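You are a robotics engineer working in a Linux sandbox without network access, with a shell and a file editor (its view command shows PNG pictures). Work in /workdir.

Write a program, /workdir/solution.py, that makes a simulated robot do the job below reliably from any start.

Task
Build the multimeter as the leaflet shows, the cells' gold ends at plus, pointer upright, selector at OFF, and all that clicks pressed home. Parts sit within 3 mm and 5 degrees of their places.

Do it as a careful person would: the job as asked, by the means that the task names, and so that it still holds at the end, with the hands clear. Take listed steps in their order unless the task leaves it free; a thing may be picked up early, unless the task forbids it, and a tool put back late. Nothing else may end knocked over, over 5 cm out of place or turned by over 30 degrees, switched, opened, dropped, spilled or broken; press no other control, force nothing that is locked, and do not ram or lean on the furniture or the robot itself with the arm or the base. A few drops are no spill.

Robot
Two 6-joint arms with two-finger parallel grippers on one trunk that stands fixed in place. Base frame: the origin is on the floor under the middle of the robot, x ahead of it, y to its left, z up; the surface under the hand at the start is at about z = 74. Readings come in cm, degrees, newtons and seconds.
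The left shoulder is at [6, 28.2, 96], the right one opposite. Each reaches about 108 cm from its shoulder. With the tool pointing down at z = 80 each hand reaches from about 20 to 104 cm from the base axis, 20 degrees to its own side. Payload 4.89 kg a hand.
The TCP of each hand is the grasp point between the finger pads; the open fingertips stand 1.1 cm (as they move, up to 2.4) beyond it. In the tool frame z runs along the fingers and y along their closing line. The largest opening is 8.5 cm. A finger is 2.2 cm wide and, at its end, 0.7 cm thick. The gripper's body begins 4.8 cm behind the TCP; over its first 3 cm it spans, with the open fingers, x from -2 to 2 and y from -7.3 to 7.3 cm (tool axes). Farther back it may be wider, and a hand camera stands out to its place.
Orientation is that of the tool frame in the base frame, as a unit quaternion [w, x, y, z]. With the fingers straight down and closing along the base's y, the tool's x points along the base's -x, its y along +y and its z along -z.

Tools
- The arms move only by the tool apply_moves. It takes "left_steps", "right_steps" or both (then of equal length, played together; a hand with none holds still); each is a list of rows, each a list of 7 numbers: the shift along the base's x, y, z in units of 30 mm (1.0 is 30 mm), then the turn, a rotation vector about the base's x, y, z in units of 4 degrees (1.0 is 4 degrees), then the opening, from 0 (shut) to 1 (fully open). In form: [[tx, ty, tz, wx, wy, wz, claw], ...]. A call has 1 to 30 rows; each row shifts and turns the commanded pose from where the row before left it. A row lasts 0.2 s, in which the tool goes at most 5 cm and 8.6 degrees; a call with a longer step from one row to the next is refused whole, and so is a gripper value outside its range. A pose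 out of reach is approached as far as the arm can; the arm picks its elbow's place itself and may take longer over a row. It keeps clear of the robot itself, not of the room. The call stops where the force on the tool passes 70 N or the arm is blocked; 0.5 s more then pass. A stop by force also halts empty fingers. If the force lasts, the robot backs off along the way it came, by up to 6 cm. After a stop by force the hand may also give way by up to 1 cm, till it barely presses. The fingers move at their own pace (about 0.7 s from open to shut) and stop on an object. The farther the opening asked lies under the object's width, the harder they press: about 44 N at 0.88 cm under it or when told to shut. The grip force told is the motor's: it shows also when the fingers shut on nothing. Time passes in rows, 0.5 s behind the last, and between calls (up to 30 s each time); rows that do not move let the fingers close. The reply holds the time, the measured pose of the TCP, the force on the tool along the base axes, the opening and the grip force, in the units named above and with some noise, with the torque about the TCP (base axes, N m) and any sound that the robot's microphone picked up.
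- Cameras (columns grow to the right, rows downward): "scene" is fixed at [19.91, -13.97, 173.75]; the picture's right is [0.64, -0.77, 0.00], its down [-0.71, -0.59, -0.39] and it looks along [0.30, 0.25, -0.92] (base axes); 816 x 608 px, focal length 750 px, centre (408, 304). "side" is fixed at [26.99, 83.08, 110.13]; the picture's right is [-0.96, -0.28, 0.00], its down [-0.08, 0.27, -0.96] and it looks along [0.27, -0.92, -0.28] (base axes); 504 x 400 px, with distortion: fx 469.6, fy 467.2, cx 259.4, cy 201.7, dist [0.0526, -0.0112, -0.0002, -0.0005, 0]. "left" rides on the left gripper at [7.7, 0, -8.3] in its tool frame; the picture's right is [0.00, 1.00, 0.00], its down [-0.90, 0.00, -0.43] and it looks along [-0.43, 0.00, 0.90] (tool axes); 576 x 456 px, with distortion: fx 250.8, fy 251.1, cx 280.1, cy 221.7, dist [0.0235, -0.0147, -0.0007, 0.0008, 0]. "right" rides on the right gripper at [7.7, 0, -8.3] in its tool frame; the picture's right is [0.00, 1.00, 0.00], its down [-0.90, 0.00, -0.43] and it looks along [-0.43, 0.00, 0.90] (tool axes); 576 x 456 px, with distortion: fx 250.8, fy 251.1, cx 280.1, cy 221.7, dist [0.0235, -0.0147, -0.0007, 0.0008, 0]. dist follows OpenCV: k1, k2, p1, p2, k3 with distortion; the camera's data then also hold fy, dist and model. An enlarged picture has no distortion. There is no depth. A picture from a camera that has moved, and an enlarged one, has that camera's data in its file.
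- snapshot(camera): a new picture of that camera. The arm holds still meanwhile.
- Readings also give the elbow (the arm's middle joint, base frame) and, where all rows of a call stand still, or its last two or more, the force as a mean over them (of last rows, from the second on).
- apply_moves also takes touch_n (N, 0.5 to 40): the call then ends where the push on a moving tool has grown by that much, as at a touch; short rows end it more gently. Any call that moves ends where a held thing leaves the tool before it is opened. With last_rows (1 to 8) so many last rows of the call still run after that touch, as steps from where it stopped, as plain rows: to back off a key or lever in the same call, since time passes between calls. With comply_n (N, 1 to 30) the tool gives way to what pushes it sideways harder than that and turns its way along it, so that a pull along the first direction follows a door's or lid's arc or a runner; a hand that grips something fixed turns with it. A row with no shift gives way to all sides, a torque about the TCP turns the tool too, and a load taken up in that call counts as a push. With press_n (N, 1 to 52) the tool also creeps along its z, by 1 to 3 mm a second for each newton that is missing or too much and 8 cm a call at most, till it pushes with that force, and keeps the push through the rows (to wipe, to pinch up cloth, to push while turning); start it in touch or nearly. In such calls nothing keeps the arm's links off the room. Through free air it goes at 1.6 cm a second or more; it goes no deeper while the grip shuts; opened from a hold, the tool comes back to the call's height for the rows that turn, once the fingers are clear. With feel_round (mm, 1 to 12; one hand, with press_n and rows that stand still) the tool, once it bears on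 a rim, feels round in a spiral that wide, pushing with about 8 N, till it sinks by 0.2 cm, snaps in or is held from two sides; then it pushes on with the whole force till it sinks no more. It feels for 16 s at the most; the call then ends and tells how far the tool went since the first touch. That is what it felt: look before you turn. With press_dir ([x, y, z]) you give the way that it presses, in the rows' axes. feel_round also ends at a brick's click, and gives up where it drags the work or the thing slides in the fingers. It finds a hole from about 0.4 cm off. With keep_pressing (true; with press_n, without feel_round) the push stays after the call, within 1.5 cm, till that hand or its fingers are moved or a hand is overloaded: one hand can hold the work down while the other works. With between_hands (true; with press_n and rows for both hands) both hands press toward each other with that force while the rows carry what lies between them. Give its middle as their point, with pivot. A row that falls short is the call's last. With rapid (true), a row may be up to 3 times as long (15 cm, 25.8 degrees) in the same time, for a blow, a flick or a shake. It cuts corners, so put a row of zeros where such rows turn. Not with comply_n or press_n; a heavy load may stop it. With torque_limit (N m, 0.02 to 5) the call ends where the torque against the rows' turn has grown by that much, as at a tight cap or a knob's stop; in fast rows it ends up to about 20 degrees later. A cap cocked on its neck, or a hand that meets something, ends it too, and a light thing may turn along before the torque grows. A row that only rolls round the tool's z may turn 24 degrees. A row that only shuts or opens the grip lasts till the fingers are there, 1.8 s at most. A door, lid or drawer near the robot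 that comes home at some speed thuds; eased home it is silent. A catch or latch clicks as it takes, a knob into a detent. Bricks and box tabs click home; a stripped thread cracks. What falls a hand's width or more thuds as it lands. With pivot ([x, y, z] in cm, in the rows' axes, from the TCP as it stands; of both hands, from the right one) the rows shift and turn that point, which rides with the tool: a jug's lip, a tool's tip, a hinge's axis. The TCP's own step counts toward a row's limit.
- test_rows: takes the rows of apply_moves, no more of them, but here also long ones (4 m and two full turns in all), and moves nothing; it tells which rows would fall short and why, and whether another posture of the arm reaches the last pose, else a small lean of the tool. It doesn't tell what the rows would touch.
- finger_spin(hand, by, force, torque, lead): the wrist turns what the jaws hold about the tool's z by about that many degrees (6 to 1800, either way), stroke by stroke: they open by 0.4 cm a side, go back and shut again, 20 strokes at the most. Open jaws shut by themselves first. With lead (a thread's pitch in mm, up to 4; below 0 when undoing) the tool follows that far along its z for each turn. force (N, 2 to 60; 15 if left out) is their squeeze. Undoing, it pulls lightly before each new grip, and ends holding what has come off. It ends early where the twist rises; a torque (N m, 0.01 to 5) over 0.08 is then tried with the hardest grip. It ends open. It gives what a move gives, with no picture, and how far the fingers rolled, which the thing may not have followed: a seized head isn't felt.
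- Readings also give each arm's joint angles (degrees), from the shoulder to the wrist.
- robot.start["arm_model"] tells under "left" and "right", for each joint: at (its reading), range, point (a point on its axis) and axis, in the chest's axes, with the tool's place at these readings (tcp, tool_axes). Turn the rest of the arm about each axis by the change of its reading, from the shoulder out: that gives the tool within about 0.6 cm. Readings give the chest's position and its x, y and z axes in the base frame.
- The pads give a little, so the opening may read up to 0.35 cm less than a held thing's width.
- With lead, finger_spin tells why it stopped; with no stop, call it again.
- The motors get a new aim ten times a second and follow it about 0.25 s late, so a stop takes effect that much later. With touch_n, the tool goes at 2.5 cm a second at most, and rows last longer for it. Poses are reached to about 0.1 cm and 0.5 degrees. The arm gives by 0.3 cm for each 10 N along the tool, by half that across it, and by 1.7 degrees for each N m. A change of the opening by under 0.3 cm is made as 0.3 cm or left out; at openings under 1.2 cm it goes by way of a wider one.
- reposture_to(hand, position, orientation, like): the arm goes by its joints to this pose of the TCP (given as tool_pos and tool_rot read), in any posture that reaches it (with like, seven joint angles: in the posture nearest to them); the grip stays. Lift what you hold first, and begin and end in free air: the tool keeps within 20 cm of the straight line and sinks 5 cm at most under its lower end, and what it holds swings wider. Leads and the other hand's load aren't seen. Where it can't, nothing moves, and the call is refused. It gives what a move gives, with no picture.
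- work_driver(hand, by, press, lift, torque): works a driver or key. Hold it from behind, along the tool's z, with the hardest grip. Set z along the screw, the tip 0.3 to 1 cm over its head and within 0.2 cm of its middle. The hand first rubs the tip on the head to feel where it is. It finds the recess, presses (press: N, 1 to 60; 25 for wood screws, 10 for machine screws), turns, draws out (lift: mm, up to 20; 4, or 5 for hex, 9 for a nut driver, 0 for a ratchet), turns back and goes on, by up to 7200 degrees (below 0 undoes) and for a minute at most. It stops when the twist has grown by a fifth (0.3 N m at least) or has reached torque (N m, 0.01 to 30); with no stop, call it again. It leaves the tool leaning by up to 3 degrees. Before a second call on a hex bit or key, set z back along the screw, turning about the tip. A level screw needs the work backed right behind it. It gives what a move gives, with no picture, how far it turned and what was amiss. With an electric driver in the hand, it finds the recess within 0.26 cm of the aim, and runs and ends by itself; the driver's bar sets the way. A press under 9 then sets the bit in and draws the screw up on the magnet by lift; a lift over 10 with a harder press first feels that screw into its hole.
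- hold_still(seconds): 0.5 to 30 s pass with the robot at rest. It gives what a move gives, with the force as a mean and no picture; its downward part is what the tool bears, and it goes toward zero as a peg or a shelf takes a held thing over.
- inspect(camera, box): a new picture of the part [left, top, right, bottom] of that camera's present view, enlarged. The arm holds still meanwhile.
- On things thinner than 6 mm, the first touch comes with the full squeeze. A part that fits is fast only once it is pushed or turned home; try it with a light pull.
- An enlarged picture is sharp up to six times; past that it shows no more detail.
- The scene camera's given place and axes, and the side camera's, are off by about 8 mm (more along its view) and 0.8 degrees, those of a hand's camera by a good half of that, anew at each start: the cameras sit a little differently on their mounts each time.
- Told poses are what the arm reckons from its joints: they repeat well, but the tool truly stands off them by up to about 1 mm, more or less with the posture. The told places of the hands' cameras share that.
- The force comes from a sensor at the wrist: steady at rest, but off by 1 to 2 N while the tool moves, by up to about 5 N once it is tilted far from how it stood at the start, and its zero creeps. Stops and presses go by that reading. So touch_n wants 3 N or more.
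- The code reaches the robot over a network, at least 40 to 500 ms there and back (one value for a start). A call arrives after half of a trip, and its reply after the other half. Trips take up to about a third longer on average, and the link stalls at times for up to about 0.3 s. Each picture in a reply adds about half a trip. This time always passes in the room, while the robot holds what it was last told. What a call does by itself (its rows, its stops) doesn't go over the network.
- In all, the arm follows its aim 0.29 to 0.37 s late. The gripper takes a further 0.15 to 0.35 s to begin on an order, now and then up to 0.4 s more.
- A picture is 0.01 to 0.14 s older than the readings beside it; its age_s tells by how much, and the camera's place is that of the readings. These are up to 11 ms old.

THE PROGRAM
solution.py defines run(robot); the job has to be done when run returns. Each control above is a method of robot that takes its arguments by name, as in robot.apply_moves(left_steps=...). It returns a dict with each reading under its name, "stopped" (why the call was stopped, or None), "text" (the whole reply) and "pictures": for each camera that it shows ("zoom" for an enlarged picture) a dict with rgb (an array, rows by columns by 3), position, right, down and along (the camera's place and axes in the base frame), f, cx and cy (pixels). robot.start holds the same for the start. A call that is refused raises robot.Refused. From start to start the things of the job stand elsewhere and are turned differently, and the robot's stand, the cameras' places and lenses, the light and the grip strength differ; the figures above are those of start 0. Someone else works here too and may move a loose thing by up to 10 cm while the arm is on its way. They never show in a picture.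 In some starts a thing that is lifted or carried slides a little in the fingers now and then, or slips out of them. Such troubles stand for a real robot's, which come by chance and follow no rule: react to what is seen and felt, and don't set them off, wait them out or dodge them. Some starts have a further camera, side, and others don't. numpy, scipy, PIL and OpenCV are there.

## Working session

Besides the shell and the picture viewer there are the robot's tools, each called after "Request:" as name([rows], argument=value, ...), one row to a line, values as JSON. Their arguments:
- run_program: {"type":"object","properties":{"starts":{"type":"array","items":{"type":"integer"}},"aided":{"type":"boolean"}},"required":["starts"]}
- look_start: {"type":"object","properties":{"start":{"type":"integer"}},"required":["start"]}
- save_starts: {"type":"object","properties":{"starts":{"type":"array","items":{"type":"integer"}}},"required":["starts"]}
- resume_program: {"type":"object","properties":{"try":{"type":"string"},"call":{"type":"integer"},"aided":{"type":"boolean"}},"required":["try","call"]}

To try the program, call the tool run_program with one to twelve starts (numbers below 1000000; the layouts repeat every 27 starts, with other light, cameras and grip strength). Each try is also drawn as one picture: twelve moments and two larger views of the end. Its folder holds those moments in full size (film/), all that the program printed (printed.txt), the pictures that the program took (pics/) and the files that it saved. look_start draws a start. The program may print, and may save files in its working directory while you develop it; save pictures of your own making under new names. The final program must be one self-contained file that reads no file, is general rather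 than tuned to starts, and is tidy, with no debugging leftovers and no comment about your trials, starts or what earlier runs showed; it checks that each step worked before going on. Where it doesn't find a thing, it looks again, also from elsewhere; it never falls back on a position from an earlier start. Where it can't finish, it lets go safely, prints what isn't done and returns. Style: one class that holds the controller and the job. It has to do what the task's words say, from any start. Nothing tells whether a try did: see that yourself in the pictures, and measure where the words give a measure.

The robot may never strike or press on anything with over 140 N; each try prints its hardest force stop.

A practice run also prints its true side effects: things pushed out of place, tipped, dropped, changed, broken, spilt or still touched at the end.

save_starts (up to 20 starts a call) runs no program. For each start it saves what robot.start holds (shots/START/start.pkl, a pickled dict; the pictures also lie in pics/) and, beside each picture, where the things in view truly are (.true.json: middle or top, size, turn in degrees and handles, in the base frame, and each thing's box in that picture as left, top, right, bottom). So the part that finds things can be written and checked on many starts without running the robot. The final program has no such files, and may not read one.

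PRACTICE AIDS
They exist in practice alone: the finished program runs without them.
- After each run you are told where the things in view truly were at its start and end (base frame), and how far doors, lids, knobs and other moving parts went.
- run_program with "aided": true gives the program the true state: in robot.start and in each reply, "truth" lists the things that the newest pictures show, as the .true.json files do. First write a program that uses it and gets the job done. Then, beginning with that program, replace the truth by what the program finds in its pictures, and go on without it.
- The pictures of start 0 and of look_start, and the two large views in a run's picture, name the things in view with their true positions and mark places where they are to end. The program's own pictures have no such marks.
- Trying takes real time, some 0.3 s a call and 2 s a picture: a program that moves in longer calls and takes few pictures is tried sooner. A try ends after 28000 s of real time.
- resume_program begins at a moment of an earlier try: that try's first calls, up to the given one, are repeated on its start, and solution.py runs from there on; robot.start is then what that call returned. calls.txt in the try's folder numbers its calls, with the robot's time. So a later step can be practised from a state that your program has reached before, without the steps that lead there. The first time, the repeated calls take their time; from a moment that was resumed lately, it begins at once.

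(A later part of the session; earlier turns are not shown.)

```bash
            z=getattr(s.r,name)(**k); s.n+=1; s.last=z
            if z.get('truth'): s.truth=z['truth']
            if name!='inspect':
                o={a:b for a,b in k.items() if 'steps' not in a and a!='press_dir'}; hs=[h for h in SIDES if h+'_steps' in k] or SIDES
                extra=[re.sub('; the commanded pose.*','',l).replace('the force on the tool changed by as much as was asked','TOUCH') for l in z['text'].split('\n') if l and not re.match(r'(t:|left_|right_|chest|left joints|right joints)',l) and 'joints allow' not in l]
                if o or extra or z['stopped'] or name!='apply_moves' or not np.any(np.array(k[hs[0]+'_steps'])[:,:6]):
                    s.note('   ',o or '',*['%s %s F%s w%s/%s'%(h[0],z[h+'_tool_pos'],z[h+'_contact_force'],z[h+'_width'],z[h+'_finger_force']) for h in hs],extra or '')
            return z
        return call
def overlay(v,items):
    im=np.clip(v.image[...,::-1],0,255); im=(255*(im/255)**.75).astype('u1').copy()
    for k,(m,T) in enumerate(items):
        S=joined([v.hand]+[placed(chosen(a.solids,~a.solids.flat),b) for j,(a,b) in enumerate(items) if j!=k])
        s=outline(m,T,v,S)
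        if len(s.points)<3: continue
        o,d,px=edge_offsets(v,s,.04)
        for i,p in enumerate(pixels(v,s.points)): cv2.circle(im,(int(p[0]*8),int(p[1]*8)),6,(0,0,255) if abs(o[i])>.025+.6*px or d[i]<.1 else (0,255,0),-1,cv2.LINE_AA,3)
    return im
def rel(a,b):
    C=DEV.parts.get('case',np.eye(4))[:3,:3]; return '%s %s'%((b-a)[:3,3]@C, (rotation_vector(b[:3,:3]@a[:3,:3].T)@C).round(1))
def packed(views): return [{k:x for k,x in vars(v).items() if k not in('image','marks')} for v in views]
def keep(tag,views,items,**more):
    tag='%04d_%s_%s'%(DEV.robot.n,DEV.now,tag)
    if items is not None: cv2.imwrite(tag+'.jpg',np.hstack([cv2.resize(overlay(v,items),(576,454)) for v in views]),[1,80])
    pickle.dump(dict(views=packed(views),parts=dict(DEV.parts),seated=list(DEV.seated),bench=DEV.bench,leaflet=DEV.leaflet,kind=DEV.now,truth=DEV.robot.truth,tools={h:DEV.tool(h) for h in SIDES},widths={h:DEV.width(h) for h in SIDES},**more),open(tag+'.pkl','wb'))
_adjust,_together,_way=adjust,fit_together,right_way_round
def adjust(bodies,rigs,windows,screens=None):
    before=[b.pose for b in bodies]; _adjust(bodies,rigs,windows,screens)
    if traceback.extract_stack()[-2].name=='pick':
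        DEV.robot.note('  fit pick',*['[%s m%.2f n%d]'%(rel(p,b.pose),b.match,b.count) for p,b in zip(before,bodies)])
        if len(rigs)==1: keep('pick',rigs[0].views,[(b.model,b.pose) for b in bodies],before=before)
def fit_together(base,thing,views):
    out=_together(base,thing,views)
    DEV.robot.note('  fit sight',*['[%s m%.2f n%d]'%(rel(p.pose,b.pose),b.match,b.count) for p,b in zip((base,thing),out)],'off seat',rel(nearest_equivalent(DEV.now,out[0].pose@SEATS[DEV.now].pose,out[1].pose),out[1].pose))
    keep('sight',views,[(b.model,b.pose) for b in out],before=[(b.pose,b.stiffness) for b in(base,thing)],after=[b.pose for b in out]); return out
def right_way_round(fit,views,known):
    DEV.fitted=_way(fit,views,known); return DEV.fitted
class Dev(MeterBuilder):
    now=''
    def dump(s):
        pickle.dump(dict(parts=s.parts,seated=s.seated,bench=s.bench,leaflet=s.leaflet,hands=s.hands,n=s.robot.n,clicked=s.clicked),open('state_%04d.pkl'%s.robot.n,'wb'))
    def picture(s,side,corners):
        v=super().picture(side,corners); v.jpg=cv2.imencode('.jpg',s.robot.last['pictures']['zoom']['rgb'][...,::-1],[1,96,cv2.IMWRITE_JPEG_SAMPLING_FACTOR,cv2.IMWRITE_JPEG_SAMPLING_FACTOR_444])[1]; return v
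    def get_ready(s):
        if RESUME: return
        super().get_ready(); s.robot.note('ready; bench',s.bench[:3,3],'missing',[k for k in SEATS if k not in s.parts]); s.against_truth()
    def identify(s,views,groups):
        super().identify(views,groups)
        if len(groups)>4: keep('survey',views,None)
    def take_stock(s,*a):
        old=dict(s.parts); super().take_stock(*a)
        s.robot.note('  STOCK',[k for k in ['case',*SEATS] if k not in s.seated and k not in s.parts],'moved',{k:(p-old[k])[:3,3] for k,p in s.parts.items() if k in old and np.linalg.norm((p-old[k])[:3,3])>.6})
    def against_truth(s,only=None):
        for t in s.robot.truth.get('things',[]) if isinstance(s.robot.truth,dict) else s.robot.truth:
            k=NAMES.get(t['name']); ks=[n for n in s.parts if n==k or k=='cell' and 'cell' in n]
            if not ks or 'case' not in s.parts: continue
            k=min(ks,key=lambda n:np.linalg.norm(s.middle(n)-t['centre'])); e=carry(s.parts[k],SHAPES[k].middle)-t['centre']
            if k==only and np.abs(e).max()<3 or only is None and np.abs(e).max()>.25: s.robot.note('  truth',k,'err',e,'tilt %.0f vs %.0f'%(angle_between(s.parts[k][:3,2],Z),t['tilt']),'in case',carry(inverse(s.parts['case']),t['centre']))
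    def fit(s,kind):
        if kind in s.seated: return
        s.now=kind; s.dump(); s.robot.note('=====',kind,'t',s.readings['t'],'cpu %.0f'%time.process_time())
        try: super().fit(kind)
        except (RuntimeError,s.robot.Refused) as e:
            s.robot.note('  TROUBLE',kind,e,[f.name for f in traceback.extract_tb(e.__traceback__)][2:5]); raise
        if kind==LAST: raise KeyboardInterrupt
    def clear_hands(s):
        try: super().clear_hands()
        except (RuntimeError,s.robot.Refused) as e:
            s.robot.note('  TROUBLE clearing',e,[f.name for f in traceback.extract_tb(e.__traceback__)][2:5]); raise
    def push(s,side,force,**o):
        h=lambda:s.misfit(s.now,s.held_pose(side)).height if s.hands[side].load else s.tool(side)[2,3]-tip_reach(SEATS[s.now].straddle)-carry(s.parts['case'],SEATS[s.now].top)[2]
        a=h(); super().push(side,force,**o); s.robot.note('  push',s.now,'held' if s.hands[side].load else 'tips',force,'%.2f -> %.2f'%(a,h()),'CLICK' if s.clicked else '')
    def press_home(s,kind,side):
        super().press_home(kind,side)
        if AFTER:
            s.set_width(side,5)
            try: s.parts[kind]=s.sight(side,kind,body(SHAPES[kind],s.parts[kind],(.3,5)))[0]; s.against_truth(kind)
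            except RuntimeError as e: s.robot.note('  after press:',e)
    def look_twice(s,kind,half):
        s.views=super().look_twice(kind,half); return s.views
    def look_closely(s,kind,slack):
        old=s.parts[kind]; v=super().look_closely(kind,slack); f=s.fitted
        s.robot.note('  close',kind,'moved',middle_of(f)-carry(old,f.model.middle),'tilt %.0f'%angle_between(f.pose[:3,2],Z),'merit %.2f match %.2f'%(f.merit,f.match),'' if f.flat else 'LEANS','' if v else 'NOT THERE')
        keep('close',s.views,[(f.model,f.pose)],old=old,slack=slack)
        if v: s.against_truth(kind)
        return v
    def plan(s,kind):
        p=super().plan(kind); lean=lambda a:angle_between(a.arm.tool[:3,2],-Z)
        s.robot.note('  plan %s%.1f %s lean %.0f/%.0f gap %.2f/%.2f w%.2f'%('S' if p.final else 'R',p.cost,p.side,lean(p.take),lean(p.put),p.take.gap,p.put.gap,p.width),'tip',carry(p.hold,tip_reach(p.width)*Z)); return p
AFTER=True
def run(robot):
    global DEV
    if RESUME:
        DEV=Dev.__new__(Dev); DEV.robot=Spy(robot); DEV.readings=robot.start; vars(DEV).update(pickle.loads(RESUME)); DEV.robot.n=DEV.n; DEV.models=dict(SHAPES)
        DEV.models['case']=merged([(SHAPES['case'],np.eye(4))]+[(SHAPES[k],SEATS[k].pose) for k in DEV.seated])
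    else: DEV=Dev(Spy(robot))
    try: DEV.build(); DEV.robot.note('END seated',len(DEV.seated),'t',DEV.readings['t'])
    except KeyboardInterrupt: pass
    except Exception: DEV.robot.note(traceback.format_exc()); print(traceback.format_exc()[-600:])
E
./build.sh dev; sleep 400; cat v/t3a.txt v/t3b.txt | sort -n | cut -c1-330
```

```text
0 30s L265/0 | case:e0.5 m0.80 t0/0(1 d-0.00) | board:e0.4 m0.58 t0/0(1 d0.02) | scale:e0.4 m0.97 t0/0(1 d0.00) | cover:e0.4 m0.67 t0/0(1 d0.05) | battery:e0.3 m0.83 t179/0(1 d0.14) | movement:m0.53 t0 d0.04 | wheel:e0.1 m0.48 t0/0(4 d0.02) | pointer:m0.62 t180 d-0.00
1 36s L353/0 | case:e0.5 m0.70 t0/0(1 d0.02) | cover:e0.4 m0.62 t0/0(2 d0.00) | trimmer:e0.3 m0.71 t90/79(60 d0.04) | pointer:m0.55 t27 d0.26
2 38s L328/0 | board:e0.2 m0.40 t0/0(0 d0.09) | wheel:e0.1 m0.81 t2/0(2 d0.15) | pointer:m0.93 t180 d-0.00
3 35s L504/0 | wheel:e0.1 m0.93 t5/0(5 d0.20)
4 34s L470/0 | selector:e0.1 m0.79 t0/0(178 d-0.05) YAW-23 | wheel:e0.1 m0.94 t5/0(5 d0.16)
5 35s L525/0 | cover:e0.8 m0.64 t0/0(0 d0.02)
6 34s L358/0 | case:e0.4 m0.73 t0/0(1 d0.04) | battery:e0.1 m0.87 t180/0(0 d-0.06) | second_cell:e0.4 m0.79 t90/90(85 d0.01) | movement:m0.47 t90 d0.07 | rotor:e0.5 m0.63 t10/27(10 d0.21) | wheel:e0.1 m0.91 t2/0(2 d0.13)
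7 35s L370/0 | cover:e0.3 m0.57 t0/0(2 d0.03) | first_cell:e0.3 m0.95 t107/90(107 d0.18) | second_cell:e0.1 m0.84 t69/90(69 d0.22) | wheel:e0.1 m0.90 t6/0(6 d0.10)
8 34s L423/0 | rotor:e0.2 m0.63 t41/41(41 d0.31) | trimmer:e1.8 m0.75 t170/10(9 d0.23)
9 38s L567/0 | second_cell:e0.4 m0.58 t90/90(87 d0.02) | rotor:e0.3 m0.75 t28/28(28 d0.24) | fuse:e0.2 m0.80 t117/90(63 d0.24)
10 34s L372/0
11 36s L510/0 | board:e0.2 m0.68 t1/0(1 d0.12) | selector:e0.1 m0.66 t0/0(178 d0.01) YAW53 | pointer:m0.93 t180 d-0.03
12 32s L398/0 | board:e0.4 m0.77 t0/0(1 d0.01) | scale:e0.3 m0.91 t0/0(1 d0.06) | cover:e0.3 m0.75 t0/0(2 d-0.12) | rotor:e0.1 m0.70 t32/33(32 d0.29) | wheel:e0.1 m0.94 t6/0(6 d0.14) | pointer:m0.86 t180 d0.07
13 32s L0/480 | battery:e0.1 m0.91 t180/0(1 d0.00) | selector:e0.1 m0.80 t31/31(31 d0.17) | buzzer:e0.3 m0.69 t148/90(148 d0.15)
14 37s L350/0 | movement:m0.53 t90 d0.01 | trimmer:e0.4 m0.71 t111/90(111 d0.25) | red_jack:e0.4 m0.64 t90/90(94 d-0.01)
15 37s L545/0 | rotor:e0.1 m0.86 t180/0(1 d0.05) | wheel:e0.2 m0.92 t6/0(6 d0.15)
16 40s L0/374 | case:e0.5 m0.68 t0/0(0 d0.01) | wheel:e0.1 m0.92 t2/0(2 d0.18) | pointer:m0.79 t179 d0.10 | fuse:e0.6 m0.59 t72/90(72 d0.24)
17 39s L529/0 | first_cell:e0.9 m0.81 t108/90(108 d0.11) | rotor:e0.2 m0.86 t37/37(37 d0.32) | wheel:e0.1 m0.92 t5/0(5 d0.20) | pointer:m0.90 t180 d-0.16
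18 35s L390/0 | movement:m0.54 t90 d0.01
19 35s L505/0 | panel:e0.3 m0.71 t0/0(0 d-0.04) | rotor:e0.2 m0.75 t29/30(29 d0.20) | wheel:e0.3 m0.91 t2/180(2 d0.25)
20 37s L500/0 | movement:m0.55 t90 d0.01 | pointer:m0.64 t180 d0.00
21 31s L337/0 | wheel:e0.1 m0.93 t6/0(6 d0.12) | fuse:e0.6 m0.68 t108/90(70 d0.19)
```

Request:
run_program(starts=[10,18,4,15], aided=true)

```text
start 10: the program ran to its end; ended at 1967 s after 879 calls; force stops 0; side effects: none; picture: runs/019_start10/film.png
truly, at the start (base frame, cm): meter case middle [47.1, -0.1, 76.3], turned -89.0 degrees; block battery middle [46.4, 11.6, 76.2], turned 13.0 degrees; switch rotor middle [57.3, -24.8, 75.5], turned 48.0 degrees; scale plate middle [49.2, 25.4, 76.3], turned -89.0 degrees; round cell middle [28.5, 18.6, 75.6], turned -52.0 degrees; round cell middle [28.2, 12.6, 75.6], turned -42.0 degrees; battery cover middle [56.2, 16.1, 77.0], turned -94.0 degrees; range board middle [41.8, 25.3, 77.8], turned -89.0 degrees; meter fuse middle [39.4, -21.2, 75.2], turned 137.0 degrees; buzzer middle [47.9, -26.6, 75.6], turned 14.0 degrees; zero trimmer middle [34.5, 0.6, 75.6], turned -30.0 degrees; range panel middle [41.6, -11.6, 76.5], turned -11.0 degrees; range selector middle [46.6, -32.0, 75.9], turned 78.0 degrees; zero wheel middle [32.2, -5.9, 75.6], turned -59.0 degrees; red jack middle [53.5, -34.5, 74.7], turned -2.0 degrees; black jack middle [29.2, -2.2, 75.6], turned -177.0 degrees
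truly, at the end (base frame, cm): meter case middle [45.7, 0.0, 76.3], turned -89.0 degrees; block battery middle [41.2, 0.0, 76.6], turned 91.0 degrees; scale plate middle [51.3, 0.1, 77.2], turned -89.0 degrees; round cell middle [38.8, 2.6, 76.4], turned -89.0 degrees; round cell middle [38.9, -2.8, 76.4], turned -90.0 degrees; battery cover middle [56.3, 16.1, 77.0], turned -94.0 degrees; range board middle [45.7, 0.0, 77.8], turned -89.0 degrees; buzzer middle [44.6, 3.1, 77.1], turned 13.0 degrees; zero trimmer middle [45.7, -2.7, 77.9], turned 92.0 degrees; range panel middle [45.7, 0.0, 76.9], turned -89.0 degrees; range selector middle [46.7, -32.1, 75.9], turned 78.0 degrees; zero wheel middle [32.3, -5.9, 75.6], turned -59.0 degrees; red jack middle [53.5, -34.5, 74.7], turned -2.0 degrees; black jack middle [29.3, -2.2, 75.6], turned 93.0 degrees; meter movement middle [50.3, 0.1, 76.7], turned -89.0 degrees; meter pointer middle [53.7, -2.2, 76.1], turned -35.0 degrees
Not done, because stopped in row 4 (left hand): the held thing left the tool; the commanded pose is now the measured one: window, cover, red_jack, black_jack, wheel, selector

start 18: the program ran to its end; ended at 287 s after 107 calls; force stops 0; side effects: none; picture: runs/019_start18/film.png
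truly, at the start (base frame, cm): meter case middle [44.1, 4.0, 76.3], turned -90.0 degrees; block battery middle [36.2, 13.3, 76.2], turned -174.0 degrees; switch rotor middle [35.4, -28.1, 75.5], turned -2.0 degrees; scale plate middle [46.8, 29.5, 76.3], turned -90.0 degrees; round cell middle [27.8, 34.2, 75.6], turned -137.0 degrees; round cell middle [25.9, 25.9, 75.6], turned -54.0 degrees; battery cover middle [53.6, 20.0, 77.0], turned -95.0 degrees; range board middle [39.4, 29.5, 77.8], turned -90.0 degrees; meter fuse middle [22.0, 16.3, 74.3], turned -114.0 degrees; buzzer middle [23.1, 21.0, 74.7], turned 167.0 degrees; zero trimmer middle [43.7, -28.8, 75.6], turned -75.0 degrees; range panel middle [43.1, -11.0, 76.5], turned -93.0 degrees; range selector middle [50.0, -21.4, 75.9], turned -174.0 degrees; zero wheel middle [37.1, -19.9, 75.6], turned -94.0 degrees; red jack middle [22.2, -13.6, 74.7], turned -111.0 degrees; black jack middle [27.3, -4.4, 75.6], turned -72.0 degrees
truly, at the end (base frame, cm): meter case middle [44.1, 4.0, 76.3], turned -90.0 degrees; block battery middle [36.2, 13.3, 76.2], turned -174.0 degrees; switch rotor middle [35.4, -28.1, 75.5], turned -2.0 degrees; scale plate middle [46.8, 29.5, 76.3], turned -90.0 degrees; round cell middle [27.8, 34.2, 75.6], turned -137.0 degrees; round cell middle [25.9, 25.9, 75.6], turned -53.0 degrees; battery cover middle [53.6, 20.0, 77.0], turned -95.0 degrees; range board middle [39.4, 29.5, 77.8], turned -90.0 degrees; meter fuse middle [22.0, 16.3, 74.3], turned -114.0 degrees; buzzer middle [23.1, 21.0, 74.7], turned 167.0 degrees; zero trimmer middle [43.7, -28.8, 75.6], turned -75.0 degrees; range panel middle [43.1, -11.0, 76.5], turned -93.0 degrees; range selector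 middle [50.0, -21.4, 75.9], turned -174.0 degrees; zero wheel middle [37.1, -19.9, 75.6], turned -94.0 degrees; red jack middle [22.2, -13.6, 74.7], turned -111.0 degrees; black jack middle [27.3, -4.4, 75.6], turned -72.0 degrees
Not done, because the fingers did not close on the part: first_cell, second_cell, movement, battery, board, trimmer, buzzer, fuse, rotor, scale, pointer, panel, window, cover, red_jack, black_jack, wheel, selector

start 4: the program ran to its end; ended at 1663 s after 735 calls; force stops 0; side effects: none; picture: runs/019_start4/film.png
truly, at the start (base frame, cm): meter case middle [49.1, -1.0, 76.3], turned -90.0 degrees; block battery middle [45.1, 12.1, 76.2], turned 87.0 degrees; switch rotor middle [56.8, -26.9, 75.5], turned -10.0 degrees; scale plate middle [51.8, 24.5, 76.3], turned -90.0 degrees; round cell middle [30.3, 17.7, 75.6], turned 157.0 degrees; round cell middle [31.4, 15.4, 75.8], turned -2.0 degrees; battery cover middle [58.6, 15.0, 77.0], turned -95.0 degrees; range board middle [44.4, 24.5, 77.8], turned -90.0 degrees; meter fuse middle [31.0, 2.6, 75.2], turned 96.0 degrees; buzzer middle [45.2, -25.4, 75.6], turned 69.0 degrees; zero trimmer middle [27.9, -29.4, 74.7], turned 136.0 degrees; range panel middle [48.1, -16.0, 76.5], turned -93.0 degrees; range selector middle [51.8, -26.8, 75.9], turned -156.0 degrees; zero wheel middle [31.0, -5.3, 75.6], turned 129.0 degrees; red jack middle [34.6, -30.8, 75.6], turned -159.0 degrees; black jack middle [61.3, -31.3, 75.6], turned 179.0 degrees
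truly, at the end (base frame, cm): meter case middle [48.3, -1.3, 76.3], turned -90.0 degrees; block battery middle [43.8, -1.4, 76.6], turned 90.0 degrees; switch rotor middle [48.4, -1.0, 77.0], turned 64.0 degrees; scale plate middle [55.4, -1.4, 77.4], turned -90.0 degrees; round cell middle [41.5, 1.4, 76.4], turned -90.0 degrees; round cell middle [41.5, -4.0, 76.4], turned -90.0 degrees; battery cover middle [42.7, -1.3, 77.5], turned -90.0 degrees; range board middle [48.3, -1.3, 77.8], turned -90.0 degrees; meter fuse middle [49.5, 2.2, 77.1], turned 90.0 degrees; buzzer middle [47.3, 1.8, 77.1], turned 40.0 degrees; zero trimmer middle [48.4, -4.0, 77.9], turned 90.0 degrees; range panel middle [48.3, -1.3, 76.9], turned -90.0 degrees; range selector middle [51.9, -26.8, 75.9], turned -156.0 degrees; zero wheel middle [31.1, -5.3, 75.6], turned 129.0 degrees; red jack middle [49.7, -5.9, 78.8], turned -134.0 degrees; black jack middle [61.3, -31.3, 75.6], turned 179.0 degrees
Not done, because stopped in row 20 (right hand): the arm was blocked (forearm on something outside); the commanded pose is now the measured one: black_jack, wheel, selector

start 15: the program ran to its end; ended at 613 s after 273 calls; force stops 0; side effects: none; picture: runs/019_start15/film.png
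truly, at the start (base frame, cm): meter case middle [52.5, -4.9, 76.3], turned -89.0 degrees; block battery middle [40.3, 3.7, 76.2], turned 99.0 degrees; switch rotor middle [38.2, -9.9, 75.5], turned -51.0 degrees; scale plate middle [54.7, 20.7, 76.3], turned -89.0 degrees; round cell middle [34.5, 21.2, 75.6], turned -54.0 degrees; round cell middle [34.6, 2.7, 75.6], turned -179.0 degrees; battery cover middle [61.7, 11.3, 77.0], turned -94.0 degrees; range board middle [47.3, 20.5, 77.8], turned -89.0 degrees; meter fuse middle [51.8, -33.1, 75.2], turned -160.0 degrees; buzzer middle [32.4, -21.6, 74.7], turned -86.0 degrees; zero trimmer middle [65.7, -10.3, 75.6], turned 26.0 degrees; range panel middle [51.8, -19.9, 76.5], turned -92.0 degrees; range selector middle [45.7, -28.9, 75.9], turned -96.0 degrees; zero wheel middle [61.9, -31.2, 75.6], turned 105.0 degrees; red jack middle [56.4, -36.8, 75.6], turned 148.0 degrees; black jack middle [65.2, -31.6, 75.6], turned -93.0 degrees
truly, at the end (base frame, cm): meter case middle [52.6, -4.7, 76.3], turned -89.0 degrees; block battery middle [48.1, -4.8, 76.6], turned 91.0 degrees; switch rotor middle [38.2, -9.9, 75.5], turned -51.0 degrees; scale plate middle [54.7, 20.7, 76.3], turned -89.0 degrees; round cell middle [45.7, -2.1, 76.4], turned -89.0 degrees; round cell middle [45.8, -7.5, 76.4], turned -89.0 degrees; battery cover middle [61.7, 11.3, 77.0], turned -94.0 degrees; range board middle [47.3, 20.5, 77.8], turned -89.0 degrees; meter fuse middle [51.8, -33.1, 75.2], turned -161.0 degrees; buzzer middle [32.4, -21.6, 74.7], turned -86.0 degrees; zero trimmer middle [65.7, -10.3, 75.6], turned 26.0 degrees; range panel middle [51.8, -19.9, 76.5], turned -92.0 degrees; range selector middle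 [45.7, -28.9, 75.9], turned -96.0 degrees; zero wheel middle [61.9, -31.2, 75.6], turned 105.0 degrees; red jack middle [56.3, -36.9, 75.6], turned -126.0 degrees; black jack middle [65.1, -31.7, 75.6], turned -149.0 degrees
Not done, because the fingers did not close on the part: battery, board, trimmer, buzzer, fuse, rotor, scale, pointer, panel, window, cover, red_jack, black_jack, wheel, selector
```

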